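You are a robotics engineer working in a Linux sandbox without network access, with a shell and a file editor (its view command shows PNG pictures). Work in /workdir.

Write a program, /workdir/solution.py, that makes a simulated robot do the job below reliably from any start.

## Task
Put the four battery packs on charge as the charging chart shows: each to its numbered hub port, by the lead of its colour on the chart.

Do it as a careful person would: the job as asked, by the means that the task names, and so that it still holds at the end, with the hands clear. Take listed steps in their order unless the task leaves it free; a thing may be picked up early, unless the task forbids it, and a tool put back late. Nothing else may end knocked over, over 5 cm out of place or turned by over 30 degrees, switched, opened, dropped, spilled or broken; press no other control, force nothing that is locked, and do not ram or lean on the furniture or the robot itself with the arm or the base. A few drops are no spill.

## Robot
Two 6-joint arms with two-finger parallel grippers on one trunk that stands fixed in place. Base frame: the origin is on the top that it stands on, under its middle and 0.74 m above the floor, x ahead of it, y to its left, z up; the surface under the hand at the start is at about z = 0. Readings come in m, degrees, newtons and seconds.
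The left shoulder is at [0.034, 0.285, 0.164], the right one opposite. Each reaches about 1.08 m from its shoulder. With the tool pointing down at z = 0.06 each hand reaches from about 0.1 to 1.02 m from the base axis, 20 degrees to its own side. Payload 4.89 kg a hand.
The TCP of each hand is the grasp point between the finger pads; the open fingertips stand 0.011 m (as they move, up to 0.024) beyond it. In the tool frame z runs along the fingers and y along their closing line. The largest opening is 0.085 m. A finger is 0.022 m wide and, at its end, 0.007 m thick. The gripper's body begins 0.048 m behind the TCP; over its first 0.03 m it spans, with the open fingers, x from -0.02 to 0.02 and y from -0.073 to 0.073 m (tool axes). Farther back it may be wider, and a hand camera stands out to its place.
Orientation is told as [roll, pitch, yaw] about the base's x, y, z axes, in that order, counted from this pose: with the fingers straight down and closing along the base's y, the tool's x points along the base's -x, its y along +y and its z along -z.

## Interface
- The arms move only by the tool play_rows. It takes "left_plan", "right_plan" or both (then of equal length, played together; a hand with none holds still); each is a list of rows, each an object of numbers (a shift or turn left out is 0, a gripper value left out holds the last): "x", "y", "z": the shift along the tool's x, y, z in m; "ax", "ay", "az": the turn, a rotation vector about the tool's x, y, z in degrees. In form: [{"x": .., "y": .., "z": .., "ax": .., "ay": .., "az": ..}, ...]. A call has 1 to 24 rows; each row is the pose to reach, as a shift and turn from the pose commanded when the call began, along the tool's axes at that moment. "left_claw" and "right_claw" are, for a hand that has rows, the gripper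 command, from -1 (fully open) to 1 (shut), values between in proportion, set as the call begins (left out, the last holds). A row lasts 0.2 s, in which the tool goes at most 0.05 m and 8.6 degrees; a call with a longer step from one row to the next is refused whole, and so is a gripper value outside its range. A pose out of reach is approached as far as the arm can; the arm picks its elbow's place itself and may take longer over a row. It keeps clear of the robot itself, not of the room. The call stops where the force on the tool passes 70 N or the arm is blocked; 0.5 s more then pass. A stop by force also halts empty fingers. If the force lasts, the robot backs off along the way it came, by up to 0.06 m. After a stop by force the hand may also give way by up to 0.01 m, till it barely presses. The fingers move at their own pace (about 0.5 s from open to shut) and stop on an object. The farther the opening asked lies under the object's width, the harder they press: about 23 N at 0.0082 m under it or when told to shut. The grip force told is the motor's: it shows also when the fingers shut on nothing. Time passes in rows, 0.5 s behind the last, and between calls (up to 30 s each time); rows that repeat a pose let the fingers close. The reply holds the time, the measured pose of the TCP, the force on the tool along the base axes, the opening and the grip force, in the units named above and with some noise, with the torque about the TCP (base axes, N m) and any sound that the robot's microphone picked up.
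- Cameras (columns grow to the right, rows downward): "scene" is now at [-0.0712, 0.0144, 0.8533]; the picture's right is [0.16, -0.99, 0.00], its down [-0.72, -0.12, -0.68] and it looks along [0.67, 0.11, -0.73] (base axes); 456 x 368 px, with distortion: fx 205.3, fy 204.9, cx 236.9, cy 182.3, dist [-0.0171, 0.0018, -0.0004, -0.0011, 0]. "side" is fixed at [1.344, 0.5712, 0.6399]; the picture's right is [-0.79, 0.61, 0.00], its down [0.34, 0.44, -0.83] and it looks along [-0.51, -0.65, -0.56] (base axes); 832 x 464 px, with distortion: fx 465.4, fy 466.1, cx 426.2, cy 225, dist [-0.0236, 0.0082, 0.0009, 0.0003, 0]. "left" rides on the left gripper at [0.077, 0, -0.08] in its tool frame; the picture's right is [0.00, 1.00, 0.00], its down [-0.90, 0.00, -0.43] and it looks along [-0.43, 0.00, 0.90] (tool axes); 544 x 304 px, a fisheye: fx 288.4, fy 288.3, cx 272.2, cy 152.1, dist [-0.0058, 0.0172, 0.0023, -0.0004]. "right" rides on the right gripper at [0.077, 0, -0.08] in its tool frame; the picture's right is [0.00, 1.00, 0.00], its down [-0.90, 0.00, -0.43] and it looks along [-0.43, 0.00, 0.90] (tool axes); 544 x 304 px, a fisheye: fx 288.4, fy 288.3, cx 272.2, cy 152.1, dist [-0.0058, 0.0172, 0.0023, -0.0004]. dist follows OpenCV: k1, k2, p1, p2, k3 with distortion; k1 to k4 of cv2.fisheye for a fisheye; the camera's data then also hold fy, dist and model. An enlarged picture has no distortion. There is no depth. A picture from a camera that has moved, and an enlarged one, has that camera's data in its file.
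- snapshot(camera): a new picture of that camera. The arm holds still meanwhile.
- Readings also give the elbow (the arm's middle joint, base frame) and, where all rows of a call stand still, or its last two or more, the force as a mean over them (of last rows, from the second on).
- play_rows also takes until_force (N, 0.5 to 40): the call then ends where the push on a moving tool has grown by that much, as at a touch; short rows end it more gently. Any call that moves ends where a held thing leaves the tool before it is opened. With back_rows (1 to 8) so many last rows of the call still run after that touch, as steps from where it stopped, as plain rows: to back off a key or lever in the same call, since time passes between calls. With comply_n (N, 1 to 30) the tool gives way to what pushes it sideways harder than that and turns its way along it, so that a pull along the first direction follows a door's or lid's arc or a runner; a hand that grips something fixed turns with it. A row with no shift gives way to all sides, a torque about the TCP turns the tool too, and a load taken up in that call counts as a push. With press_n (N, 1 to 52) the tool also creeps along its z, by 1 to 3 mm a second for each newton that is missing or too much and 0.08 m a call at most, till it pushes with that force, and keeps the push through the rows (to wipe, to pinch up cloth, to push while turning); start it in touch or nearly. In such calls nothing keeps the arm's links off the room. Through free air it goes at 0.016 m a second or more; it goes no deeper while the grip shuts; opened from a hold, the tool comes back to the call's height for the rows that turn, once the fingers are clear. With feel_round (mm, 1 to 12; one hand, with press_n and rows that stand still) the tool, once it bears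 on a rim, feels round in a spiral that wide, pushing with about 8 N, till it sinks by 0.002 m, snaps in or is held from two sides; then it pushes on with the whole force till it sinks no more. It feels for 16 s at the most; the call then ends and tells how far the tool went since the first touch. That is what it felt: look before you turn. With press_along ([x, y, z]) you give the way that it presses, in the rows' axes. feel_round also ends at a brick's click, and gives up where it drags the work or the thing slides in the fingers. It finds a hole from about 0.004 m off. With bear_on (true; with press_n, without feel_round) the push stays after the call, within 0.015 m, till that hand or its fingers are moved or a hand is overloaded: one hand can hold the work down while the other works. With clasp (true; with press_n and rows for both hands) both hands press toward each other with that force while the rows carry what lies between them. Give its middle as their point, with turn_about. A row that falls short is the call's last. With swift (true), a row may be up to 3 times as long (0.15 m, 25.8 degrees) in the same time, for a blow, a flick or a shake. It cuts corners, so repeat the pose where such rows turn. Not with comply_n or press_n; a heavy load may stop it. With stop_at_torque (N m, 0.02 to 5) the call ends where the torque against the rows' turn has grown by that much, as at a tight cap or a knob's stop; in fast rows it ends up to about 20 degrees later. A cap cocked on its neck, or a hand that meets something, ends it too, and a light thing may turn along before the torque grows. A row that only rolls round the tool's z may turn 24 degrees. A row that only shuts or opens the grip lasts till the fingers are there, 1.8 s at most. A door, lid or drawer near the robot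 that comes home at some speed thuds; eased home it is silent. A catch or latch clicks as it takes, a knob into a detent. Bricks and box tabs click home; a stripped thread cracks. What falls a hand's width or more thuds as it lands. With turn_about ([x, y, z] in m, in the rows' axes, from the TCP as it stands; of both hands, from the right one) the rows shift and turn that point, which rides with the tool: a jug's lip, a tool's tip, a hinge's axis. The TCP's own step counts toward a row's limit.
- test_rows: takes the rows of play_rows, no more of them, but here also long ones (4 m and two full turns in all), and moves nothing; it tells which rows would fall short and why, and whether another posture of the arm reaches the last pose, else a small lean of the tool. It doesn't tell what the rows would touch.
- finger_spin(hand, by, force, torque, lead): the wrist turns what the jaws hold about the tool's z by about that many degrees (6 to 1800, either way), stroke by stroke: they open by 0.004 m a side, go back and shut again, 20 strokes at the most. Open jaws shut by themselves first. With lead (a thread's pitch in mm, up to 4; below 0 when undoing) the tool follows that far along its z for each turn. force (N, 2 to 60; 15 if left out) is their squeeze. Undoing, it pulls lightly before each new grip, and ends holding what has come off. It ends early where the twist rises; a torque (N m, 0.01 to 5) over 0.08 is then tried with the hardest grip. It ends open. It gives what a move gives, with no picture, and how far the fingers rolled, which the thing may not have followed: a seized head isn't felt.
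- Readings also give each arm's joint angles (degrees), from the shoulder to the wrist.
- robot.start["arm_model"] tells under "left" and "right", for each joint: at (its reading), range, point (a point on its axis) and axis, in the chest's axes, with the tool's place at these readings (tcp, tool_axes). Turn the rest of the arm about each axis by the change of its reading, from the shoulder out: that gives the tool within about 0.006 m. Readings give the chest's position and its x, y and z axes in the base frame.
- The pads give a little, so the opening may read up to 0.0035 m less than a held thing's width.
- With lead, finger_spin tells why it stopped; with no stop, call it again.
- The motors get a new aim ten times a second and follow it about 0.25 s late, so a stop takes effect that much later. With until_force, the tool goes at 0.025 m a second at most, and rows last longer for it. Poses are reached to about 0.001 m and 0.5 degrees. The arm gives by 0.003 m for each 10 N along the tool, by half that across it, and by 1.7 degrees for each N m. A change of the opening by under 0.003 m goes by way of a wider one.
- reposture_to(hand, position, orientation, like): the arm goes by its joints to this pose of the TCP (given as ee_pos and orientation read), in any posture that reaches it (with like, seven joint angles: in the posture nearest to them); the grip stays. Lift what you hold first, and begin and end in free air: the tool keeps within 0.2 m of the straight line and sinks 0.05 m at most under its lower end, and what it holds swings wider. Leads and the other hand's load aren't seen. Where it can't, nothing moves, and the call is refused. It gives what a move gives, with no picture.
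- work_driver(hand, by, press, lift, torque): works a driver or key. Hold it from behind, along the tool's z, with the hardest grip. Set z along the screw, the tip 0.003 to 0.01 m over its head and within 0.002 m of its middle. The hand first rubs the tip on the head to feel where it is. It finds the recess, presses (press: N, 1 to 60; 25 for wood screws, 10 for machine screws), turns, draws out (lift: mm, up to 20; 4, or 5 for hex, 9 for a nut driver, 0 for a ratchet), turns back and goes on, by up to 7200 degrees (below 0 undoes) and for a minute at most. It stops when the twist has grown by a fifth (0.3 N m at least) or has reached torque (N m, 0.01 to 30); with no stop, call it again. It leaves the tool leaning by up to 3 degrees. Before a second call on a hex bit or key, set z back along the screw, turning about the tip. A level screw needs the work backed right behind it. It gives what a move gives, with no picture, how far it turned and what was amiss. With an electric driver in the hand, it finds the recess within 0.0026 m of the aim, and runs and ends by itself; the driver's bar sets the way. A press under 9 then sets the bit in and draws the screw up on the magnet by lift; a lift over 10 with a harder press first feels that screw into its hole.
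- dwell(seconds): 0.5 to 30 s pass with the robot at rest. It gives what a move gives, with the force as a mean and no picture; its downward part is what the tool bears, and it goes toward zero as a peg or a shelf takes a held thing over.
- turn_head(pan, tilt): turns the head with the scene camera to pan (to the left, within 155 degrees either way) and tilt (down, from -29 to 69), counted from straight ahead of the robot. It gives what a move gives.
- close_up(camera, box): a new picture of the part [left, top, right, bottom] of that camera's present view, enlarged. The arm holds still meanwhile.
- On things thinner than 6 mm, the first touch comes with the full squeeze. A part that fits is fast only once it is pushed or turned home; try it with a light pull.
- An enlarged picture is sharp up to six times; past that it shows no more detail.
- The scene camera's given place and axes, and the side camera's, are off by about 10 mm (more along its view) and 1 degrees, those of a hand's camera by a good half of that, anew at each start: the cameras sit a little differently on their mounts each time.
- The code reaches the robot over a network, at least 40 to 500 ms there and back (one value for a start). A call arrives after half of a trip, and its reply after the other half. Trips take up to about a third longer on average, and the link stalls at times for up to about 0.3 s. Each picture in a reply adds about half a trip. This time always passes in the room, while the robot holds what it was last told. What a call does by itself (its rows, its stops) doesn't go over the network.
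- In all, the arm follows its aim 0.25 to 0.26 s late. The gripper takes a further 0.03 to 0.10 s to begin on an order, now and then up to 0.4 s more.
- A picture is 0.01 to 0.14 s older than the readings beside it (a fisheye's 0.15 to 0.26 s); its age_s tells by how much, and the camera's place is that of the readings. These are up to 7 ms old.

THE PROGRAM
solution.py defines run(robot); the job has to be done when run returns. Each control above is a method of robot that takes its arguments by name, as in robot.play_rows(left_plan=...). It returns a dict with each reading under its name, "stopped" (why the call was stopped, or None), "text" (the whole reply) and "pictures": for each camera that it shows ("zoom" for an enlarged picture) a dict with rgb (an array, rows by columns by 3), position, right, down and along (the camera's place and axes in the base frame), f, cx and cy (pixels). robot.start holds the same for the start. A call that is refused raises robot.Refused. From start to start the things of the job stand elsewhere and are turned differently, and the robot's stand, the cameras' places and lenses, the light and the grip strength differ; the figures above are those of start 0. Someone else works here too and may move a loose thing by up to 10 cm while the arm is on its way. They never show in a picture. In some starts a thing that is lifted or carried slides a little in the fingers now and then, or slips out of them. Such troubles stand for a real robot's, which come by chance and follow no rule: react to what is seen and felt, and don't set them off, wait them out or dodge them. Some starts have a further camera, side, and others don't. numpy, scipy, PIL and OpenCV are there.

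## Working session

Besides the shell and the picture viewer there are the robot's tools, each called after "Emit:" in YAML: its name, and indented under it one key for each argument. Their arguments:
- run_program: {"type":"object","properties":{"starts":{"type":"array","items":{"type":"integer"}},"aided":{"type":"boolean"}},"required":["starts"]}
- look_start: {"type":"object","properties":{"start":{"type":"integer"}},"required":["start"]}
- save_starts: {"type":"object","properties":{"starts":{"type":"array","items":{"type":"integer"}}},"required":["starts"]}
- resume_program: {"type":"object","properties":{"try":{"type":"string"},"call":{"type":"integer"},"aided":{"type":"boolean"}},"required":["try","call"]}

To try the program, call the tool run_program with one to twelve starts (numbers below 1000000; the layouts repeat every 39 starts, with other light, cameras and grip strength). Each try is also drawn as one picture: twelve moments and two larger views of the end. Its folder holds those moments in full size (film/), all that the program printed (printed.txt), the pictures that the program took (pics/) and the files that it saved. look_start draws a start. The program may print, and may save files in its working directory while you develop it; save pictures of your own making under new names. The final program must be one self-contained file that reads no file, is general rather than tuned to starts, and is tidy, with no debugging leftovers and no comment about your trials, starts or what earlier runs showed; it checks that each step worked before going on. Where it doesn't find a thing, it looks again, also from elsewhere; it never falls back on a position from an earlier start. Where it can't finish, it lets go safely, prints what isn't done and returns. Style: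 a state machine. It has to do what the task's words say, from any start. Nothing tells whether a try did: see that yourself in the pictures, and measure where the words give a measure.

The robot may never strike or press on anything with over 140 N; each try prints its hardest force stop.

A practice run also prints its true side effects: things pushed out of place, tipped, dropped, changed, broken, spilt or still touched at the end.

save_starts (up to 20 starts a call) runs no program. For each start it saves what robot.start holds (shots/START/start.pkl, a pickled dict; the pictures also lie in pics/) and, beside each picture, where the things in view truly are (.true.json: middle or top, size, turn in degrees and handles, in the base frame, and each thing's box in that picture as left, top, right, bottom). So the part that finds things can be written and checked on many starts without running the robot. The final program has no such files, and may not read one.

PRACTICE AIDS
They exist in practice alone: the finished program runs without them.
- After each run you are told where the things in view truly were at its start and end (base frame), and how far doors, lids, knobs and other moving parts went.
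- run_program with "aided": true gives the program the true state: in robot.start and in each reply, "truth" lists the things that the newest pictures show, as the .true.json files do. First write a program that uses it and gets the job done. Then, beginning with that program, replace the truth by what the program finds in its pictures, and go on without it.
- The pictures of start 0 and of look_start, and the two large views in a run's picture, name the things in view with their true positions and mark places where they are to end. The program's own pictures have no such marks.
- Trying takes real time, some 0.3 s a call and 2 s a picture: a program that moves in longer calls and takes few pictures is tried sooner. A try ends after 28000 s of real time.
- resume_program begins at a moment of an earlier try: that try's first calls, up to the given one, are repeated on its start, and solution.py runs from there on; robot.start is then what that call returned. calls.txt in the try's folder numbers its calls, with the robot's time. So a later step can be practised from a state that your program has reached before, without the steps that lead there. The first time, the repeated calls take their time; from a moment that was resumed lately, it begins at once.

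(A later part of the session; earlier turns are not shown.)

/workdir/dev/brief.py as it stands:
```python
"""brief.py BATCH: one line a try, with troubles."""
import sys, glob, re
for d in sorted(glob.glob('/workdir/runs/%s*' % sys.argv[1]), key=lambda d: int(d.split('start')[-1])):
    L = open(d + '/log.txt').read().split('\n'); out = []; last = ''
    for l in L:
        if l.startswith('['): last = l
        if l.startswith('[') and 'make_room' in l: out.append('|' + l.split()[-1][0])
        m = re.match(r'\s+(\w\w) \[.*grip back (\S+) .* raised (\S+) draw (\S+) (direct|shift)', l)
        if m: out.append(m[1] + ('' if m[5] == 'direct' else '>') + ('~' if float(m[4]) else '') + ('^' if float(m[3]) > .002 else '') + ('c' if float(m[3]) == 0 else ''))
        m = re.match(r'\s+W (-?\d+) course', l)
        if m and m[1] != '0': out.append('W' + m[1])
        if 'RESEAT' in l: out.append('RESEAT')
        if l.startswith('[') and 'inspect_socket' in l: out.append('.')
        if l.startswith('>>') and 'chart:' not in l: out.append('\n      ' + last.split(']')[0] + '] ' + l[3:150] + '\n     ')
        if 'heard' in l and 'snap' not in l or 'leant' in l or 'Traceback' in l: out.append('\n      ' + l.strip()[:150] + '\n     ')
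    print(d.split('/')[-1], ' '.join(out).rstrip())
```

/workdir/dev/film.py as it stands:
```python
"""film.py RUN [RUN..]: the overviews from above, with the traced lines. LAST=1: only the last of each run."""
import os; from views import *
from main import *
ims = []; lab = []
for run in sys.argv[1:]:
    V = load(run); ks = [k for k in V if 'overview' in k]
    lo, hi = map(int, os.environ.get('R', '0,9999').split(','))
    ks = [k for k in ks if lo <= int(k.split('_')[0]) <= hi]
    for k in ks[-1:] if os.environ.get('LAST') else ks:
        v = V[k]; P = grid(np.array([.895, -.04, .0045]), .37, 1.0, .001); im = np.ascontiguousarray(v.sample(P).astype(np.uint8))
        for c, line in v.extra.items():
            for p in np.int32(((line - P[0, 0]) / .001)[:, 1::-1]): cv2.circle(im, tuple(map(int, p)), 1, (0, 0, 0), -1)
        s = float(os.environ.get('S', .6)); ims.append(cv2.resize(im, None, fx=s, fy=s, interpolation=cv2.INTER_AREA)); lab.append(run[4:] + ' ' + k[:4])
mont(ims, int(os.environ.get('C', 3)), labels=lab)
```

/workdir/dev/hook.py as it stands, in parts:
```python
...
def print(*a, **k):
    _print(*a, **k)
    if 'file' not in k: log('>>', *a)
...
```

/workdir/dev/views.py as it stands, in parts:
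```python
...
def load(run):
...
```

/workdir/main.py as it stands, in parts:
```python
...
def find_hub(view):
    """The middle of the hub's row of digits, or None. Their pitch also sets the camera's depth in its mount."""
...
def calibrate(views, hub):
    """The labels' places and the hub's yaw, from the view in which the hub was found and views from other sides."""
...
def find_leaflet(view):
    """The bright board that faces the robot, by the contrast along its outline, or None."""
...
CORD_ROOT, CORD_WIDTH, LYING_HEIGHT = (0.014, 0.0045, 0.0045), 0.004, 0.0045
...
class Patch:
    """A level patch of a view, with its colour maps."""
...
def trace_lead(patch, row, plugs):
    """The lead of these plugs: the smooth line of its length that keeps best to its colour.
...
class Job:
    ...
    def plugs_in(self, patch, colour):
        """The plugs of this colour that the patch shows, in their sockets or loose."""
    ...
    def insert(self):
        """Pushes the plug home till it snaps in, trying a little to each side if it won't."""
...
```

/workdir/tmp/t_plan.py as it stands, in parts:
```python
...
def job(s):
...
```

Emit:
run_program:
  starts: [14,8,10,11,15,17,20,25,26,29,34,36]
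  aided: true

```text
start 14: the program ran to its end; ended at 1067 s after 673 calls; force stops 0; side effects: none; picture: runs/021_start14/film.png
truly, at the start (base frame, m): green lead middle [0.977, -0.077, 0.003]; large green plug middle [0.841, -0.049, 0.005], turned 104.0 degrees; small green plug middle [0.873, -0.168, 0.005], turned 109.0 degrees; red lead middle [0.922, -0.415, 0.002]; large red plug middle [0.797, -0.355, 0.005], turned 91.0 degrees; small red plug middle [0.8, -0.479, 0.004], turned 91.0 degrees; yellow lead middle [0.942, 0.328, 0.002]; large yellow plug middle [0.827, 0.252, 0.005], turned 97.0 degrees; small yellow plug middle [0.813, 0.375, 0.004], turned 97.0 degrees; blue lead middle [0.954, -0.101, 0.004]; large blue plug middle [0.818, -0.124, 0.005], turned 73.0 degrees; small blue plug middle [0.854, -0.004, 0.005], turned 72.0 degrees; battery pack middle [0.66, 0.26, 0.028], turned 90.0 degrees; battery pack middle [0.66, -0.25, 0.028], turned 90.0 degrees; battery pack middle [0.66, 0.15, 0.028], turned 90.0 degrees; charging chart middle [0.468, -0.033, 0.133], turned 90.0 degrees
truly, at the end (base frame, m): green lead middle [0.854, -0.231, 0.012]; large green plug middle [0.744, -0.104, 0.028], turned 90.0 degrees; small green plug middle [0.744, -0.36, 0.028], turned 90.0 degrees; red lead middle [0.86, -0.141, 0.013]; large red plug middle [0.744, -0.032, 0.028], turned 90.0 degrees; small red plug middle [0.744, -0.25, 0.028], turned 90.0 degrees; yellow lead middle [0.86, 0.042, 0.014]; large yellow plug middle [0.744, -0.068, 0.028], turned 90.0 degrees; small yellow plug middle [0.744, 0.15, 0.028], turned 90.0 degrees; blue lead middle [0.859, 0.148, 0.013]; large blue plug middle [0.744,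 0.04, 0.029], turned 90.0 degrees; small blue plug middle [0.744, 0.26, 0.028], turned 90.0 degrees; battery pack middle [0.66, 0.26, 0.028], turned 90.0 degrees; battery pack middle [0.659, -0.25, 0.028], turned 90.0 degrees; battery pack middle [0.66, -0.36, 0.028], turned 90.0 degrees; battery pack middle [0.66, 0.15, 0.028], turned 90.0 degrees
truly, parts that move: brown snack box left back ear turns from 90 (shut) to 0 (open) degrees: 0 at the start, 0 to 0 on the way, 0 at the end; brown snack box left side turns from 90 (shut) to 0 (open) degrees: 0 at the start, 0 to 0 on the way, 0 at the end
chart: pack A by the green lead to port 2, pack B by the red lead to port 4, pack C by the yellow lead to port 3, pack D by the blue lead to port 6
all packs are on charge as the chart shows

start 8: the program ran to its end; ended at 1098 s after 663 calls; force stops 0; side effects: none; picture: runs/021_start8/film.png
truly, at the start (base frame, m): green lead middle [0.995, -0.171, 0.003]; large green plug middle [0.872, -0.108, 0.005], turned 89.0 degrees; small green plug middle [0.871, -0.232, 0.004], turned 89.0 degrees; red lead middle [1.038, -0.368, 0.0]; large red plug middle [0.921, -0.296, 0.005], turned 85.0 degrees; small red plug middle [0.911, -0.42, 0.004], turned 85.0 degrees; yellow lead middle [0.903, 0.249, 0.002]; large yellow plug middle [0.782, 0.181, 0.005], turned 93.0 degrees; small yellow plug middle [0.777, 0.305, 0.004], turned 93.0 degrees; blue lead middle [1.003, -0.116, 0.002]; large blue plug middle [0.876, -0.172, 0.005], turned 87.0 degrees; small blue plug middle [0.884, -0.048, 0.004], turned 87.0 degrees; charging chart middle [0.476, -0.087, 0.133], turned 90.0 degrees; battery pack middle [0.66, 0.21, 0.028], turned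 90.0 degrees; battery pack middle [0.66, 0.1, 0.028], turned 90.0 degrees; battery pack middle [0.66, -0.3, 0.028], turned 90.0 degrees
truly, at the end (base frame, m): green lead middle [0.849, -0.263, 0.013]; large green plug middle [0.744, -0.154, 0.028], turned 90.0 degrees; small green plug middle [0.744, -0.41, 0.028], turned 90.0 degrees; red lead middle [0.854, -0.216, 0.014]; large red plug middle [0.744, -0.082, 0.028], turned 90.0 degrees; small red plug middle [0.744, -0.3, 0.028], turned 90.0 degrees; yellow lead middle [0.855, 0.009, 0.011]; large yellow plug middle [0.744, -0.118, 0.028], turned 90.0 degrees; small yellow plug middle [0.744, 0.1, 0.028], turned 90.0 degrees; blue lead middle [0.855, 0.079, 0.015]; large blue plug middle [0.744, -0.01, 0.028], turned 90.0 degrees; small blue plug middle [0.744, 0.21, 0.028], turned 90.0 degrees; charging chart middle [0.476, -0.087, 0.133], turned 90.0 degrees; battery pack middle [0.659, -0.3, 0.028], turned 90.0 degrees; battery pack middle [0.66, 0.21, 0.028], turned 90.0 degrees; battery pack middle [0.659, -0.41, 0.028], turned 90.0 degrees
truly, parts that move: brown snack box left back ear turns from 90 (shut) to 0 (open) degrees: 0 at the start, 0 to 0 on the way, 0 at the end; brown snack box left side turns from 90 (shut) to 0 (open) degrees: 0 at the start, 0 to 0 on the way, 0 at the end; brown snack box left front ear turns from 90 (shut) to 0 (open) degrees: -0 at the start, -0 to -0 on the way, -0 at the end
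chart: pack A by the green lead to port 2, pack B by the red lead to port 4, pack C by the yellow lead to port 3, pack D by the blue lead to port 6
all packs are on charge as the chart shows

start 10: the program ran to its end; ended at 1136 s after 643 calls; force stops 0; side effects: none; picture: runs/021_start10/film.png
truly, at the start (base frame, m): green lead middle [0.903, -0.217, 0.002]; large green plug middle [0.797, -0.129, 0.005], turned 77.0 degrees; small green plug middle [0.769, -0.25, 0.004], turned 77.0 degrees; red lead middle [1.001, -0.379, 0.002]; large red plug middle [0.883, -0.307, 0.005], turned 85.0 degrees; small red plug middle [0.873, -0.431, 0.004], turned 85.0 degrees; yellow lead middle [0.972, 0.138, 0.002]; large yellow plug middle [0.843, 0.087, 0.005], turned 85.0 degrees; small yellow plug middle [0.855, 0.211, 0.004], turned 85.0 degrees; blue lead middle [0.931, 0.005, 0.002]; large blue plug middle [0.821, -0.078, 0.005], turned 100.0 degrees; small blue plug middle [0.799, 0.044, 0.004], turned 100.0 degrees; battery pack middle [0.66, -0.25, 0.028], turned 90.0 degrees; battery pack middle [0.66, -0.36, 0.028], turned 90.0 degrees; battery pack middle [0.66, 0.26, 0.028], turned 90.0 degrees; battery pack middle [0.66, 0.15, 0.028], turned 90.0 degrees
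truly, at the end (base frame, m): green lead middle [0.854, -0.231, 0.012]; large green plug middle [0.744, -0.104, 0.028], turned 90.0 degrees; small green plug middle [0.744, -0.36, 0.028], turned 90.0 degrees; red lead middle [0.859, -0.145, 0.013]; large red plug middle [0.744, -0.032, 0.028], turned 90.0 degrees; small red plug middle [0.744, -0.25, 0.028], turned 90.0 degrees; yellow lead middle [0.86, 0.043, 0.014]; large yellow plug middle [0.744, -0.068, 0.028], turned 90.0 degrees; small yellow plug middle [0.744, 0.149, 0.028], turned 90.0 degrees; blue lead middle [0.859, 0.147, 0.012]; large blue plug middle [0.744, 0.04, 0.028], turned 90.0 degrees; small blue plug middle [0.744, 0.259, 0.028], turned 90.0 degrees; battery pack middle [0.659, -0.25, 0.028], turned 90.0 degrees; battery pack middle [0.66, 0.26, 0.028], turned 90.0 degrees; charging chart middle [0.474, -0.058, 0.133], turned 90.0 degrees; battery pack middle [0.659, -0.36, 0.028], turned 90.0 degrees
truly, parts that move: brown snack box left back ear turns from 90 (shut) to 0 (open) degrees: 0 at the start, 0 to 0 on the way, 0 at the end; brown snack box left side turns from 90 (shut) to 0 (open) degrees: 0 at the start, 0 to 0 on the way, 0 at the end; brown snack box left front ear turns from 90 (shut) to 0 (open) degrees: -0 at the start, -0 to -0 on the way, -0 at the end
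chart: pack A by the green lead to port 2, pack B by the red lead to port 4, pack C by the yellow lead to port 3, pack D by the blue lead to port 6
all packs are on charge as the chart shows

start 11: the program ran to its end; ended at 879 s after 545 calls; force stops 0; side effects: none; picture: runs/021_start11/film.png
truly, at the start (base frame, m): green lead middle [0.942, -0.213, 0.002]; large green plug middle [0.825, -0.139, 0.005], turned 85.0 degrees; small green plug middle [0.813, -0.263, 0.004], turned 85.0 degrees; red lead middle [0.984, -0.411, 0.002]; large red plug middle [0.864, -0.342, 0.005], turned 87.0 degrees; small red plug middle [0.857, -0.466, 0.004], turned 87.0 degrees; yellow lead middle [0.975, 0.322, 0.002]; large yellow plug middle [0.9, 0.206, 0.005], turned 120.0 degrees; small yellow plug middle [0.837, 0.313, 0.004], turned 120.0 degrees; blue lead middle [0.917, -0.003, 0.002]; large blue plug middle [0.781, -0.028, 0.005], turned 73.0 degrees; small blue plug middle [0.816, 0.091, 0.004], turned 73.0 degrees; battery pack middle [0.66, -0.25, 0.028], turned 90.0 degrees; battery pack middle [0.66, -0.36, 0.028], turned 90.0 degrees; charging chart middle [0.461, -0.05, 0.133], turned 90.0 degrees; battery pack middle [0.66, 0.15, 0.028], turned 90.0 degrees
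truly, at the end (base frame, m): green lead middle [0.854, -0.233, 0.012]; large green plug middle [0.744, -0.104, 0.028], turned 90.0 degrees; small green plug middle [0.744, -0.36, 0.028], turned 90.0 degrees; red lead middle [0.86, -0.141, 0.013]; large red plug middle [0.744, -0.032, 0.028], turned 90.0 degrees; small red plug middle [0.744, -0.25, 0.028], turned 90.0 degrees; yellow lead middle [0.859, 0.045, 0.013]; large yellow plug middle [0.744, -0.068, 0.028], turned 90.0 degrees; small yellow plug middle [0.744, 0.149, 0.028], turned 90.0 degrees; blue lead middle [0.859, 0.147, 0.013]; large blue plug middle [0.744, 0.04, 0.028], turned 90.0 degrees; small blue plug middle [0.744, 0.26, 0.028], turned 90.0 degrees; battery pack middle [0.66, 0.26, 0.028], turned 90.0 degrees; battery pack middle [0.66, -0.25, 0.028], turned 90.0 degrees; battery pack middle [0.659, -0.36, 0.028], turned 90.0 degrees; charging chart middle [0.461, -0.05, 0.133], turned 90.0 degrees
truly, parts that move: brown snack box left back ear turns from 90 (shut) to 0 (open) degrees: 0 at the start, 0 to 0 on the way, 0 at the end; brown snack box left side turns from 90 (shut) to 0 (open) degrees: 0 at the start, 0 to 0 on the way, 0 at the end; brown snack box left front ear turns from 90 (shut) to 0 (open) degrees: -0 at the start, -0 to -0 on the way, -0 at the end
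chart: pack A by the green lead to port 2, pack B by the red lead to port 4, pack C by the yellow lead to port 3, pack D by the blue lead to port 6
all packs are on charge as the chart shows

start 15: the program ran to its end; ended at 983 s after 549 calls; force stops 0; side effects: none; picture: runs/021_start15/film.png
truly, at the start (base frame, m): green lead middle [0.946, -0.207, 0.002]; large green plug middle [0.835, -0.124, 0.005], turned 80.0 degrees; small green plug middle [0.813, -0.246, 0.004], turned 80.0 degrees; red lead middle [0.987, -0.339, 0.002]; large red plug middle [0.849, -0.336, 0.005], turned 115.0 degrees; small red plug middle [0.902, -0.448, 0.004], turned 115.0 degrees; yellow lead middle [0.911, 0.273, 0.002]; large yellow plug middle [0.775, 0.247, 0.005], turned 74.0 degrees; small yellow plug middle [0.81, 0.366, 0.004], turned 74.0 degrees; blue lead middle [0.951, -0.031, 0.002]; large blue plug middle [0.813, -0.032, 0.005], turned 64.0 degrees; small blue plug middle [0.868, 0.079, 0.004], turned 64.0 degrees; battery pack middle [0.66, 0.26, 0.028], turned 90.0 degrees; battery pack middle [0.66, 0.15, 0.028], turned 90.0 degrees; battery pack middle [0.66, -0.25, 0.028], turned 90.0 degrees; battery pack middle [0.66, -0.36, 0.028], turned 90.0 degrees
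truly, at the end (base frame, m): green lead middle [0.854, -0.23, 0.012]; large green plug middle [0.744, -0.104, 0.028], turned 90.0 degrees; small green plug middle [0.744, -0.36, 0.028], turned 90.0 degrees; red lead middle [0.859, -0.144, 0.013]; large red plug middle [0.744, -0.032, 0.028], turned 90.0 degrees; small red plug middle [0.744, -0.25, 0.028], turned 90.0 degrees; yellow lead middle [0.859, 0.047, 0.013]; large yellow plug middle [0.744, -0.068, 0.028], turned 90.0 degrees; small yellow plug middle [0.744, 0.151, 0.028], turned 90.0 degrees; blue lead middle [0.859, 0.148, 0.013]; large blue plug middle [0.744, 0.04, 0.028], turned 90.0 degrees; small blue plug middle [0.744, 0.26, 0.028], turned 90.0 degrees; battery pack middle [0.659, -0.25, 0.028], turned 90.0 degrees; battery pack middle [0.66, 0.26, 0.028], turned 90.0 degrees; battery pack middle [0.659, -0.36, 0.028], turned 90.0 degrees; charging chart middle [0.461, -0.05, 0.133], turned 90.0 degrees
truly, parts that move: brown snack box left back ear turns from 90 (shut) to 0 (open) degrees: 0 at the start, 0 to 0 on the way, 0 at the end; brown snack box left side turns from 90 (shut) to 0 (open) degrees: 0 at the start, 0 to 0 on the way, 0 at the end; brown snack box left front ear turns from 90 (shut) to 0 (open) degrees: -0 at the start, -0 to -0 on the way, -0 at the end
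chart: pack A by the green lead to port 2, pack B by the red lead to port 4, pack C by the yellow lead to port 3, pack D by the blue lead to port 6
all packs are on charge as the chart shows

start 17: the program ran to its end; ended at 1067 s after 578 calls; force stops 0; side effects: none; picture: runs/021_start17/film.png
truly, at the start (base frame, m): green lead middle [0.979, -0.16, 0.002]; large green plug middle [0.869, -0.075, 0.005], turned 79.0 degrees; small green plug middle [0.846, -0.197, 0.004], turned 79.0 degrees; red lead middle [0.965, -0.318, 0.002]; large red plug middle [0.827, -0.321, 0.005], turned 118.0 degrees; small red plug middle [0.885, -0.43, 0.004], turned 118.0 degrees; yellow lead middle [1.006, 0.333, 0.002]; large yellow plug middle [0.929, 0.217, 0.005], turned 120.0 degrees; small yellow plug middle [0.868, 0.325, 0.004], turned 120.0 degrees; blue lead middle [0.936, 0.051, 0.002]; large blue plug middle [0.811, -0.009, 0.005], turned 89.0 degrees; small blue plug middle [0.813, 0.115, 0.004], turned 89.0 degrees; battery pack middle [0.66, -0.25, 0.028], turned 90.0 degrees; charging chart middle [0.473, -0.047, 0.133], turned 92.0 degrees; battery pack middle [0.66, -0.36, 0.028], turned 90.0 degrees; battery pack middle [0.66, 0.26, 0.028], turned 90.0 degrees
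truly, at the end (base frame, m): green lead middle [0.854, -0.23, 0.014]; large green plug middle [0.744, -0.104, 0.028], turned 90.0 degrees; small green plug middle [0.744, -0.36, 0.028], turned 90.0 degrees; red lead middle [0.859, -0.147, 0.012]; large red plug middle [0.744, -0.032, 0.028], turned 90.0 degrees; small red plug middle [0.744, -0.25, 0.028], turned 90.0 degrees; yellow lead middle [0.859, 0.039, 0.013]; large yellow plug middle [0.744, -0.068, 0.028], turned 90.0 degrees; small yellow plug middle [0.744, 0.15, 0.028], turned 90.0 degrees; blue lead middle [0.859, 0.151, 0.013]; large blue plug middle [0.744, 0.04, 0.028], turned 90.0 degrees; small blue plug middle [0.744, 0.26, 0.028], turned 90.0 degrees; battery pack middle [0.66, 0.26, 0.028], turned 90.0 degrees; battery pack middle [0.66, -0.25, 0.028], turned 90.0 degrees; battery pack middle [0.66, -0.36, 0.028], turned 90.0 degrees; charging chart middle [0.473, -0.047, 0.133], turned 92.0 degrees
truly, parts that move: brown snack box left back ear turns from 90 (shut) to 0 (open) degrees: 0 at the start, 0 to 0 on the way, 0 at the end; brown snack box left side turns from 90 (shut) to 0 (open) degrees: 0 at the start, 0 to 0 on the way, 0 at the end; brown snack box left front ear turns from 90 (shut) to 0 (open) degrees: -0 at the start, -0 to -0 on the way, -0 at the end
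chart: pack A by the green lead to port 2, pack B by the red lead to port 4, pack C by the yellow lead to port 3, pack D by the blue lead to port 6
inspect: the right hand fell short of its aim
all packs are on charge as the chart shows

start 20: the program ran to its end; ended at 754 s after 535 calls; force stops 0; side effects: none; picture: runs/021_start20/film.png
truly, at the start (base frame, m): green lead middle [0.916, -0.215, 0.002]; large green plug middle [0.802, -0.138, 0.005], turned 83.0 degrees; small green plug middle [0.786, -0.261, 0.004], turned 83.0 degrees; red lead middle [0.959, -0.397, 0.002]; large red plug middle [0.839, -0.33, 0.005], turned 88.0 degrees; small red plug middle [0.834, -0.454, 0.004], turned 88.0 degrees; yellow lead middle [0.934, 0.274, 0.002]; large yellow plug middle [0.814, 0.206, 0.005], turned 93.0 degrees; small yellow plug middle [0.808, 0.329, 0.004], turned 93.0 degrees; blue lead middle [0.943, 0.012, 0.002]; large blue plug middle [0.808, -0.02, 0.005], turned 77.0 degrees; small blue plug middle [0.837, 0.101, 0.004], turned 77.0 degrees; battery pack middle [0.66, -0.25, 0.028], turned 90.0 degrees; battery pack middle [0.66, -0.36, 0.028], turned 90.0 degrees; battery pack middle [0.66, 0.15, 0.028], turned 90.0 degrees; battery pack middle [0.66, 0.26, 0.028], turned 90.0 degrees
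truly, at the end (base frame, m): green lead middle [0.854, -0.234, 0.012]; large green plug middle [0.744, -0.104, 0.028], turned 90.0 degrees; small green plug middle [0.744, -0.36, 0.028], turned 90.0 degrees; red lead middle [0.86, -0.141, 0.013]; large red plug middle [0.744, -0.032, 0.028], turned 90.0 degrees; small red plug middle [0.744, -0.25, 0.028], turned 90.0 degrees; yellow lead middle [0.856, 0.058, 0.015]; large yellow plug middle [0.744, -0.068, 0.028], turned 90.0 degrees; small yellow plug middle [0.744, 0.15, 0.028], turned 90.0 degrees; blue lead middle [0.854, 0.128, 0.012]; large blue plug middle [0.744, 0.04, 0.028], turned 90.0 degrees; small blue plug middle [0.744, 0.26, 0.028], turned 90.0 degrees; battery pack middle [0.659, -0.25, 0.028], turned 90.0 degrees; battery pack middle [0.66, 0.26, 0.028], turned 90.0 degrees; battery pack middle [0.659, -0.36, 0.028], turned 90.0 degrees; charging chart middle [0.468, -0.05, 0.133], turned 90.0 degrees
truly, parts that move: brown snack box left back ear turns from 90 (shut) to 0 (open) degrees: 0 at the start, 0 to 0 on the way, 0 at the end; brown snack box left side turns from 90 (shut) to 0 (open) degrees: 0 at the start, 0 to 0 on the way, 0 at the end
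chart: pack A by the green lead to port 2, pack B by the red lead to port 4, pack C by the yellow lead to port 3, pack D by the blue lead to port 6
all packs are on charge as the chart shows

start 25: the program ran to its end; ended at 842 s after 564 calls; force stops 0; side effects: none; picture: runs/021_start25/film.png
truly, at the start (base frame, m): green lead middle [0.939, -0.174, 0.002]; large green plug middle [0.849, -0.069, 0.005], turned 67.0 degrees; small green plug middle [0.801, -0.184, 0.004], turned 67.0 degrees; red lead middle [0.971, -0.332, 0.002]; large red plug middle [0.833, -0.337, 0.005], turned 119.0 degrees; small red plug middle [0.893, -0.445, 0.004], turned 119.0 degrees; yellow lead middle [0.911, 0.245, 0.002]; large yellow plug middle [0.805, 0.157, 0.005], turned 103.0 degrees; small yellow plug middle [0.778, 0.278, 0.004], turned 103.0 degrees; blue lead middle [0.977, 0.042, 0.002]; large blue plug middle [0.847, -0.006, 0.005], turned 83.0 degrees; small blue plug middle [0.862, 0.117, 0.004], turned 83.0 degrees; charging chart middle [0.461, -0.05, 0.133], turned 90.0 degrees; battery pack middle [0.66, -0.25, 0.028], turned 90.0 degrees; battery pack middle [0.66, -0.36, 0.028], turned 90.0 degrees; battery pack middle [0.66, 0.15, 0.028], turned 90.0 degrees
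truly, at the end (base frame, m): green lead middle [0.854, -0.23, 0.014]; large green plug middle [0.744, -0.104, 0.028], turned 90.0 degrees; small green plug middle [0.744, -0.36, 0.028], turned 90.0 degrees; red lead middle [0.859, -0.148, 0.012]; large red plug middle [0.744, -0.032, 0.028], turned 90.0 degrees; small red plug middle [0.744, -0.25, 0.028], turned 90.0 degrees; yellow lead middle [0.86, 0.044, 0.014]; large yellow plug middle [0.744, -0.068, 0.028], turned 90.0 degrees; small yellow plug middle [0.744, 0.15, 0.028], turned 90.0 degrees; blue lead middle [0.858, 0.144, 0.011]; large blue plug middle [0.744, 0.04, 0.028], turned 90.0 degrees; small blue plug middle [0.744, 0.26, 0.028], turned 90.0 degrees; battery pack middle [0.66, 0.26, 0.028], turned 90.0 degrees; battery pack middle [0.659, -0.25, 0.028], turned 90.0 degrees; battery pack middle [0.659, -0.36, 0.028], turned 90.0 degrees; charging chart middle [0.461, -0.05, 0.133], turned 90.0 degrees
truly, parts that move: brown snack box left back ear turns from 90 (shut) to 0 (open) degrees: 0 at the start, 0 to 0 on the way, 0 at the end; brown snack box left side turns from 90 (shut) to 0 (open) degrees: 0 at the start, 0 to 0 on the way, 0 at the end; brown snack box left front ear turns from 90 (shut) to 0 (open) degrees: -0 at the start, -0 to -0 on the way, -0 at the end
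chart: pack A by the green lead to port 2, pack B by the red lead to port 4, pack C by the yellow lead to port 3, pack D by the blue lead to port 6
all packs are on charge as the chart shows

start 26: the program ran to its end; ended at 799 s after 554 calls; force stops 0; side effects: none; picture: runs/021_start26/film.png
truly, at the start (base frame, m): green lead middle [0.934, -0.196, 0.002]; large green plug middle [0.827, -0.109, 0.005], turned 77.0 degrees; small green plug middle [0.8, -0.23, 0.004], turned 77.0 degrees; red lead middle [0.988, -0.369, 0.002]; large red plug middle [0.857, -0.323, 0.005], turned 98.0 degrees; small red plug middle [0.873, -0.446, 0.004], turned 98.0 degrees; yellow lead middle [0.984, 0.326, 0.002]; large yellow plug middle [0.881, 0.233, 0.005], turned 105.0 degrees; small yellow plug middle [0.849, 0.353, 0.004], turned 105.0 degrees; blue lead middle [0.955, -0.016, 0.002]; large blue plug middle [0.816, -0.015, 0.005], turned 63.0 degrees; small blue plug middle [0.873, 0.096, 0.004], turned 63.0 degrees; charging chart middle [0.472, -0.03, 0.133], turned 90.0 degrees; battery pack middle [0.66, 0.15, 0.028], turned 90.0 degrees; battery pack middle [0.66, 0.26, 0.028], turned 90.0 degrees; battery pack middle [0.66, -0.25, 0.028], turned 90.0 degrees
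truly, at the end (base frame, m): green lead middle [0.854, -0.234, 0.013]; large green plug middle [0.744, -0.104, 0.028], turned 90.0 degrees; small green plug middle [0.744, -0.36, 0.028], turned 90.0 degrees; red lead middle [0.859, -0.139, 0.012]; large red plug middle [0.744, -0.032, 0.028], turned 90.0 degrees; small red plug middle [0.744, -0.25, 0.028], turned 90.0 degrees; yellow lead middle [0.859, 0.045, 0.013]; large yellow plug middle [0.744, -0.068, 0.028], turned 90.0 degrees; small yellow plug middle [0.744, 0.15, 0.028], turned 90.0 degrees; blue lead middle [0.859, 0.147, 0.013]; large blue plug middle [0.744, 0.04, 0.028], turned 90.0 degrees; small blue plug middle [0.744, 0.26, 0.028], turned 90.0 degrees; battery pack middle [0.66, 0.26, 0.028], turned 90.0 degrees; battery pack middle [0.659, -0.25, 0.028], turned 90.0 degrees; battery pack middle [0.659, -0.36, 0.028], turned 90.0 degrees; battery pack middle [0.66, 0.15, 0.028], turned 90.0 degrees
truly, parts that move: brown snack box left back ear turns from 90 (shut) to 0 (open) degrees: 0 at the start, 0 to 0 on the way, 0 at the end; brown snack box left side turns from 90 (shut) to 0 (open) degrees: 0 at the start, 0 to 0 on the way, 0 at the end
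chart: pack A by the green lead to port 2, pack B by the red lead to port 4, pack C by the yellow lead to port 3, pack D by the blue lead to port 6
all packs are on charge as the chart shows

start 29: the program ran to its end; ended at 924 s after 591 calls; force stops 0; side effects: none; picture: runs/021_start29/film.png
truly, at the start (base frame, m): green lead middle [0.988, -0.103, 0.002]; large green plug middle [0.851, -0.08, 0.005], turned 107.0 degrees; small green plug middle [0.888, -0.198, 0.004], turned 107.0 degrees; red lead middle [0.913, -0.466, 0.002]; large red plug middle [0.818, -0.365, 0.005], turned 70.0 degrees; small red plug middle [0.776, -0.481, 0.004], turned 70.0 degrees; yellow lead middle [0.879, 0.355, 0.002]; large yellow plug middle [0.774, 0.265, 0.005], turned 104.0 degrees; small yellow plug middle [0.744, 0.386, 0.004], turned 104.0 degrees; blue lead middle [0.907, 0.036, 0.002]; large blue plug middle [0.778, -0.012, 0.005], turned 84.0 degrees; small blue plug middle [0.791, 0.111, 0.004], turned 84.0 degrees; battery pack middle [0.66, -0.25, 0.028], turned 90.0 degrees; battery pack middle [0.66, -0.36, 0.028], turned 90.0 degrees; battery pack middle [0.66, 0.15, 0.028], turned 90.0 degrees; battery pack middle [0.66, 0.26, 0.028], turned 90.0 degrees
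truly, at the end (base frame, m): green lead middle [0.854, -0.231, 0.012]; large green plug middle [0.744, -0.104, 0.028], turned 90.0 degrees; small green plug middle [0.744, -0.361, 0.028], turned 90.0 degrees; red lead middle [0.86, -0.142, 0.013]; large red plug middle [0.744, -0.032, 0.028], turned 90.0 degrees; small red plug middle [0.744, -0.251, 0.028], turned 90.0 degrees; yellow lead middle [0.86, 0.04, 0.013]; large yellow plug middle [0.744, -0.068, 0.028], turned 90.0 degrees; small yellow plug middle [0.744, 0.151, 0.028], turned 90.0 degrees; blue lead middle [0.86, 0.151, 0.013]; large blue plug middle [0.744, 0.04, 0.028], turned 90.0 degrees; small blue plug middle [0.744, 0.26, 0.028], turned 90.0 degrees; battery pack middle [0.66, 0.26, 0.028], turned 90.0 degrees; battery pack middle [0.66, -0.25, 0.028], turned 90.0 degrees; battery pack middle [0.66, -0.36, 0.028], turned 90.0 degrees; charging chart middle [0.461, -0.05, 0.133], turned 90.0 degrees
truly, parts that move: brown snack box left back ear turns from 90 (shut) to 0 (open) degrees: 0 at the start, 0 to 0 on the way, 0 at the end; brown snack box left side turns from 90 (shut) to 0 (open) degrees: 0 at the start, 0 to 0 on the way, 0 at the end
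chart: pack A by the green lead to port 2, pack B by the red lead to port 4, pack C by the yellow lead to port 3, pack D by the blue lead to port 6
all packs are on charge as the chart shows

start 34: the program ran to its end; ended at 984 s after 629 calls; force stops 0; side effects: none; picture: runs/021_start34/film.png
truly, at the start (base frame, m): green lead middle [0.93, -0.2, 0.002]; large green plug middle [0.829, -0.105, 0.005], turned 73.0 degrees; small green plug middle [0.794, -0.224, 0.004], turned 73.0 degrees; red lead middle [0.976, -0.422, 0.002]; large red plug middle [0.868, -0.336, 0.005], turned 78.0 degrees; small red plug middle [0.843, -0.458, 0.004], turned 78.0 degrees; yellow lead middle [0.969, 0.317, 0.002]; large yellow plug middle [0.859, 0.233, 0.005], turned 100.0 degrees; small yellow plug middle [0.837, 0.355, 0.004], turned 100.0 degrees; blue lead middle [0.95, 0.105, 0.002]; large blue plug middle [0.831, 0.035, 0.005], turned 93.0 degrees; small blue plug middle [0.823, 0.159, 0.004], turned 93.0 degrees; charging chart middle [0.473, -0.084, 0.133], turned 90.0 degrees; battery pack middle [0.66, 0.26, 0.028], turned 90.0 degrees; battery pack middle [0.66, 0.15, 0.028], turned 90.0 degrees; battery pack middle [0.66, -0.25, 0.028], turned 90.0 degrees
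truly, at the end (base frame, m): green lead middle [0.854, -0.23, 0.014]; large green plug middle [0.744, -0.104, 0.028], turned 90.0 degrees; small green plug middle [0.744, -0.36, 0.028], turned 90.0 degrees; red lead middle [0.859, -0.148, 0.012]; large red plug middle [0.744, -0.032, 0.028], turned 90.0 degrees; small red plug middle [0.744, -0.25, 0.028], turned 90.0 degrees; yellow lead middle [0.86, 0.041, 0.014]; large yellow plug middle [0.744, -0.068, 0.028], turned 90.0 degrees; small yellow plug middle [0.744, 0.15, 0.028], turned 90.0 degrees; blue lead middle [0.859, 0.148, 0.012]; large blue plug middle [0.744, 0.04, 0.028], turned 90.0 degrees; small blue plug middle [0.744, 0.259, 0.028], turned 90.0 degrees; charging chart middle [0.473, -0.084, 0.133], turned 90.0 degrees; battery pack middle [0.66, 0.26, 0.028], turned 90.0 degrees; battery pack middle [0.66, -0.25, 0.028], turned 90.0 degrees; battery pack middle [0.659, -0.36, 0.028], turned 90.0 degrees
truly, parts that move: brown snack box left back ear turns from 90 (shut) to 0 (open) degrees: 0 at the start, 0 to 0 on the way, 0 at the end; brown snack box left side turns from 90 (shut) to 0 (open) degrees: 0 at the start, 0 to 0 on the way, 0 at the end
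chart: pack A by the green lead to port 2, pack B by the red lead to port 4, pack C by the yellow lead to port 3, pack D by the blue lead to port 6
all packs are on charge as the chart shows

start 36: the program ran to its end; ended at 724 s after 513 calls; force stops 0; side effects: none; picture: runs/021_start36/film.png
truly, at the start (base frame, m): green lead middle [0.948, -0.081, 0.002]; large green plug middle [0.814, -0.048, 0.005], turned 103.0 degrees; small green plug middle [0.842, -0.169, 0.004], turned 103.0 degrees; red lead middle [0.979, -0.411, 0.002]; large red plug middle [0.882, -0.312, 0.005], turned 71.0 degrees; small red plug middle [0.843, -0.429, 0.004], turned 71.0 degrees; yellow lead middle [0.958, 0.216, 0.002]; large yellow plug middle [0.827, 0.172, 0.005], turned 82.0 degrees; small yellow plug middle [0.844, 0.294, 0.004], turned 82.0 degrees; blue lead middle [0.92, 0.046, 0.002]; large blue plug middle [0.791, -0.005, 0.005], turned 85.0 degrees; small blue plug middle [0.802, 0.118, 0.004], turned 85.0 degrees; battery pack middle [0.66, -0.25, 0.028], turned 90.0 degrees; battery pack middle [0.66, -0.36, 0.028], turned 90.0 degrees; battery pack middle [0.66, 0.26, 0.028], turned 90.0 degrees; charging chart middle [0.463, -0.019, 0.133], turned 90.0 degrees
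truly, at the end (base frame, m): green lead middle [0.854, -0.23, 0.014]; large green plug middle [0.744, -0.104, 0.028], turned 90.0 degrees; small green plug middle [0.744, -0.36, 0.028], turned 90.0 degrees; red lead middle [0.859, -0.148, 0.012]; large red plug middle [0.744, -0.032, 0.028], turned 90.0 degrees; small red plug middle [0.744, -0.25, 0.028], turned 90.0 degrees; yellow lead middle [0.857, 0.054, 0.015]; large yellow plug middle [0.744, -0.068, 0.028], turned 90.0 degrees; small yellow plug middle [0.744, 0.15, 0.028], turned 90.0 degrees; blue lead middle [0.853, 0.128, 0.012]; large blue plug middle [0.744, 0.04, 0.028], turned 90.0 degrees; small blue plug middle [0.744, 0.26, 0.028], turned 90.0 degrees; battery pack middle [0.659, -0.25, 0.028], turned 90.0 degrees; battery pack middle [0.66, 0.26, 0.028], turned 90.0 degrees; battery pack middle [0.659, -0.36, 0.028], turned 90.0 degrees; battery pack middle [0.66, 0.15, 0.028], turned 90.0 degrees
truly, parts that move: brown snack box left back ear turns from 90 (shut) to 0 (open) degrees: 0 at the start, 0 to 0 on the way, 0 at the end; brown snack box left side turns from 90 (shut) to 0 (open) degrees: 0 at the start, 0 to 0 on the way, 0 at the end
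chart: pack A by the green lead to port 2, pack B by the red lead to port 4, pack C by the yellow lead to port 3, pack D by the blue lead to port 6
all packs are on charge as the chart shows
```

```bash
cd /workdir && export OMP_NUM_THREADS=1 OPENBLAS_NUM_THREADS=1; cp main.py old/main_021.py; python dev/brief.py 021; grep -h 'peak MB' runs/021*/log.txt | tr '\n' ';'; echo; grep -h -A1 'MOVE' runs/021*/log.txt | cut -c1-600; grep -c tight runs/021*/log.txt | tr '\n' ' '; grep -A3 press_home runs/021_start14/log.txt | grep push | head -16 | cut -c1-170; LAST=1 S=.5 C=3 python dev/film.py $(cd runs; ls -d 021*)
```

```text
021_start8 |r W-1 bS> W-1 rL> W-1 bL> W-1 gL W-1 gS rS |l yL yS bS |r bL rL . . . . . . . |l . 
      [642 t=1062] all packs are on charge as the chart shows
021_start10 |r |l yS bS |r bL gL rL gS> rS gS |l yL . . . . . . |r . . 
      [623 t=1096] all packs are on charge as the chart shows
021_start11 |r gS> bL rL rS gS gL |l yL yS bS . . . . . . |r . . 
      [525 t=842] all packs are on charge as the chart shows
021_start14 |r W-1 gS> rL> |l yL> bS |r bL gS gL rL rS |l yL yS . . . . . . |r . . 
      [653 t=1034] all packs are on charge as the chart shows
021_start15 |r gS> bL gL rL rS gS |l yL yS bS . . . . . . |r . . 
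      [529 t=944] all packs are on charge as the chart shows
021_start17 |r bL gL rL 
      [179 t=361] inspect: the right hand fell short of its aim
      rS gS |l yL yS> bS yS . . . . . . |r . . 
      [557 t=1024] all packs are on charge as the chart shows
021_start20 |r gS> bL rL rS gS gL |l bS yL yS . . . . . . |r . . 
      [515 t=722] all packs are on charge as the chart shows
021_start25 |r bL gL rL rS> rS gS |l yL yS bS>~c bS . . . . . . |r . . 
      [544 t=807] all packs are on charge as the chart shows
021_start26 |r bL gL rL rS> gS> gS rS |l yL yS bS . . . . . . |r . . 
      [534 t=766] all packs are on charge as the chart shows
021_start29 |r rL> bL gL gS rL rS |l yL yS> bS yS . . . . . . |r . . 
      [571 t=888] all packs are on charge as the chart shows
021_start34 |r gL rL bL> bL rS> rS gS |l yL> bS yL yS . . . . . . |r . . 
      [609 t=948] all packs are on charge as the chart shows
021_start36 |r bL gL rL rS gS |l bS yL yS . . . . . . |r . . 
      [493 t=692] all packs are on charge as the chart shows
peak MB 404 cpu 149.397572829;peak MB 374 cpu 130.197137656;peak MB 419 cpu 222.169913101;peak MB 387 cpu 144.993443933;peak MB 375 cpu 136.049056112;peak MB 372 cpu 111.793714609;peak MB 375 cpu 137.502546747;peak MB 377 cpu 136.51499908;peak MB 378 cpu 115.520071263;peak MB 381 cpu 152.583897224;peak MB 375 cpu 112.178058915;peak MB 421 cpu 231.255459301;
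      MOVE [ 0.8136 -0.2023  0.2023] -> [ 0.8707 -0.4024  0.115 ] yaw -0.0 now [ 0.8677 -0.4062  0.1079] [ 0.4002 -0.0993 -0.2003] time_s: 367.2 left_ee_pos: [0.5616, 0.2672, 0.3982] left_orientation: [-0.1, 0.0, 0.0] left_wrist_force: [-0.6, -0.7, -0.5] left_ft_torque: [0.03, -0.03, 0.01] left_finger_gap: 0.0852 left_finger_force: 0.1 left_joint angles: [2.1, 2.5, 0.0, 80.0, 82.5, 89.9, 2.1] left_elbow: [0.078, 0.4126, 0.5885]
>> inspect: the right hand fell short of its aim
runs/021_start10/log.txt:0 runs/021_start11/log.txt:1 runs/021_start14/log.txt:0 runs/021_start15/log.txt:0 runs/021_start17/log.txt:0 runs/021_start20/log.txt:0 runs/021_start25/log.txt:0 runs/021_start26/log.txt:0 runs/021_start29/log.txt:0 runs/021_start34/log.txt:0 runs/021_start36/log.txt:0 runs/021_start8/log.txt:0       push 521 [-10.   0.  -0.] 16 from [ 0.7459 -0.1043  0.0495] went [-0.3  0.2  0.2] F [ 0.5 -1.1  0.1] True gap 0.016
      push 523 [ 0.  0. 16.] 6 from [ 0.7457 -0.1041  0.0497] went [ 0.1 -0.6 15.6] F [ 0.3  0.6 -0.5] False gap 0.0237
      push 535 [-10.   0.  -0.] 16 from [ 0.7477 -0.0323  0.0503] went [-0.3  0.   0.3] F [ 0.7  0.1 -0.2] True gap 0.0162
      push 537 [ 0.  0. 16.] 6 from [ 0.7472 -0.0324  0.0504] went [ 0.4 -0.2 15.8] F [0.  0.5 0. ] False gap 0.0242
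      push 550 [-10.   0.  -0.] 16 from [ 0.747  -0.0678  0.0496] went [-0.3  0.1  0.3] F [ 1.  -1.1 -0.5] True gap 0.016
      push 552 [ 0.  0. 16.] 6 from [ 0.7467 -0.0678  0.0499] went [-0.1  0.1 15.9] F [-0.5 -0.2  0.6] False gap 0.0241
      push 566 [-10.   0.  -0.] 16 from [0.7433 0.1505 0.0495] went [-0.2 -0.3  0. ] F [ 0.  -0.9  0.1] True gap 0.0129
      push 568 [ 0.  0. 16.] 6 from [0.7429 0.1503 0.0493] went [ 0.   0.2 15.9] F [-0.4  0.4  0.2] False gap 0.0207
      push 580 [-10.   0.  -0.] 16 from [0.7469 0.0399 0.0492] went [-0.3  0.2  0.2] F [ 1.6 -0.2  0. ] True gap 0.016
      push 582 [ 0.  0. 16.] 6 from [0.7465 0.04   0.0492] went [ 0.5  0.8 16.6] F [ 0.5  0.3 -0.1] False gap 0.0241
      push 594 [-10.   0.  -0.] 16 from [0.7443 0.2594 0.0499] went [-0.4  0.5  0.1] F [ 2.3  0.8 -0.6] True gap 0.0128
      push 596 [ 0.  0. 16.] 6 from [0.7438 0.2598 0.0498] went [-0.6 -0.5 16.3] F [-0.3 -0.5  0.4] False gap 0.0207
      push 634 [-10.   0.  -0.] 16 from [ 0.7435 -0.3604  0.0503] went [-0.3  0.1  0.2] F [ 0.9 -0.4  1.1] True gap 0.0129
      push 636 [ 0.  0. 16.] 6 from [ 0.743  -0.3602  0.0497] went [ 0.8 -0.1 16.4] F [ 0.5  0.  -0.5] False gap 0.021
      push 648 [-10.   0.  -0.] 16 from [ 0.7447 -0.2502  0.0492] went [-0.3 -0.2  0.2] F [1.7 0.2 1.6] True gap 0.0128
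      push 650 [ 0.  0. 16.] 6 from [ 0.7442 -0.2502  0.0489] went [ 0.5 -0.2 16.3] F [-0.6 -0.3  0.2] False gap 0.0206
```

View /workdir/tmp/a.png

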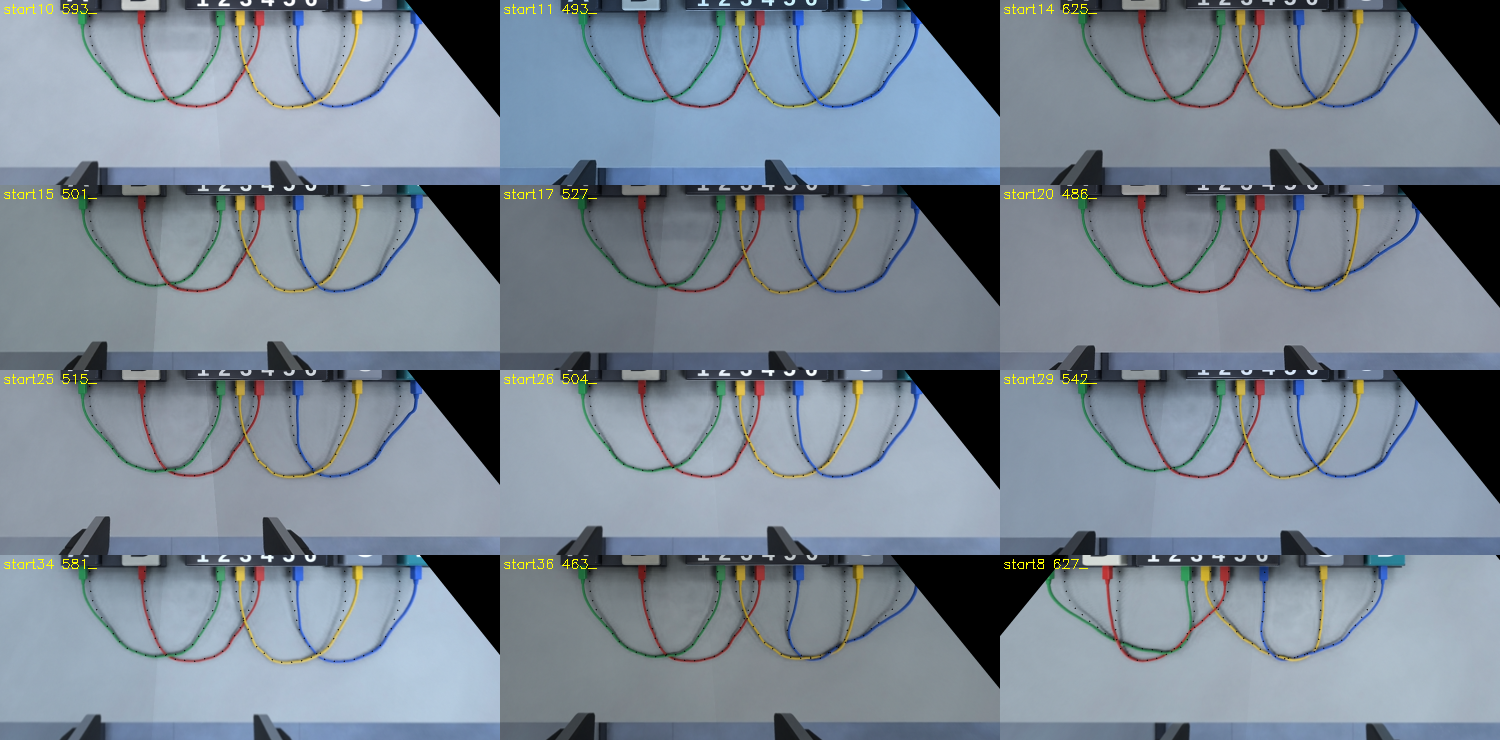

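```bash
cd /workdir && export OMP_NUM_THREADS=1 OPENBLAS_NUM_THREADS=1; cat > tmp/mem.py <<'EOF'
import sys, tracemalloc; sys.path.insert(0,'/workdir/tmp')
from t_plan import *
V = load('021_start14'); print(list(V)[:24])
def peak(name, f):
    tracemalloc.start(); t = time.time(); r = f(); print(name, [x // 2**20 for x in tracemalloc.get_traced_memory()], '%.1fs' % (time.time() - t)); tracemalloc.stop(); return r
sv = [V[k] for k in V if 'survey' in k][:7]
peak('leaflet', lambda: find_leaflet([V[k] for k in V if 'leaflet' in k][0]))
hub = peak('hub', lambda: find_hub(sv[0])); peak('cal', lambda: calibrate(sv, hub))
j = job(14); v = [V[k] for k in V if 'overview' in k][0]
patch = peak('patch', lambda: Patch(v, np.array([j.row.face + 0.155, j.hub[1], LYING_HEIGHT]), 0.45, 1.1, 0.001))
pl = peak('plugs', lambda: j.plugs_in(patch, 'red')); peak('trace', lambda: trace_lead(patch, j.row, pl))
EOF
python tmp/mem.py; ls runs/021_start14/pics | wc -l; du -sh runs/021_start14/*
```

```text
['009_look_for_leaflet', '013_survey', '016_survey', '019_survey', '022_survey', '025_survey', '028_survey', '031_survey', '035_read_plan', '041_survey', '044_survey', '047_survey', '050_survey', '053_survey', '056_survey', '059_survey', '066_make_room', '079_make_room', '085_overview', '089_overview', '092_check_crossings', '095_check_crossings', '098_check_crossings', '101_inspect']
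leaflet [0, 19] 0.6s
hub [0, 64] 6.8s
cal [0, 21] 8.9s
patch [19, 50] 0.3s
plugs [0, 9] 0.6s
trace [0, 120] 1.1s
214
16K	runs/021_start14/calls.txt
2.3M	runs/021_start14/film
1.3M	runs/021_start14/film.png
32K	runs/021_start14/log.txt
31M	runs/021_start14/pics
4.0K	runs/021_start14/printed.txt
88K	runs/021_start14/solution.py
78M	runs/021_start14/views.pkl
```

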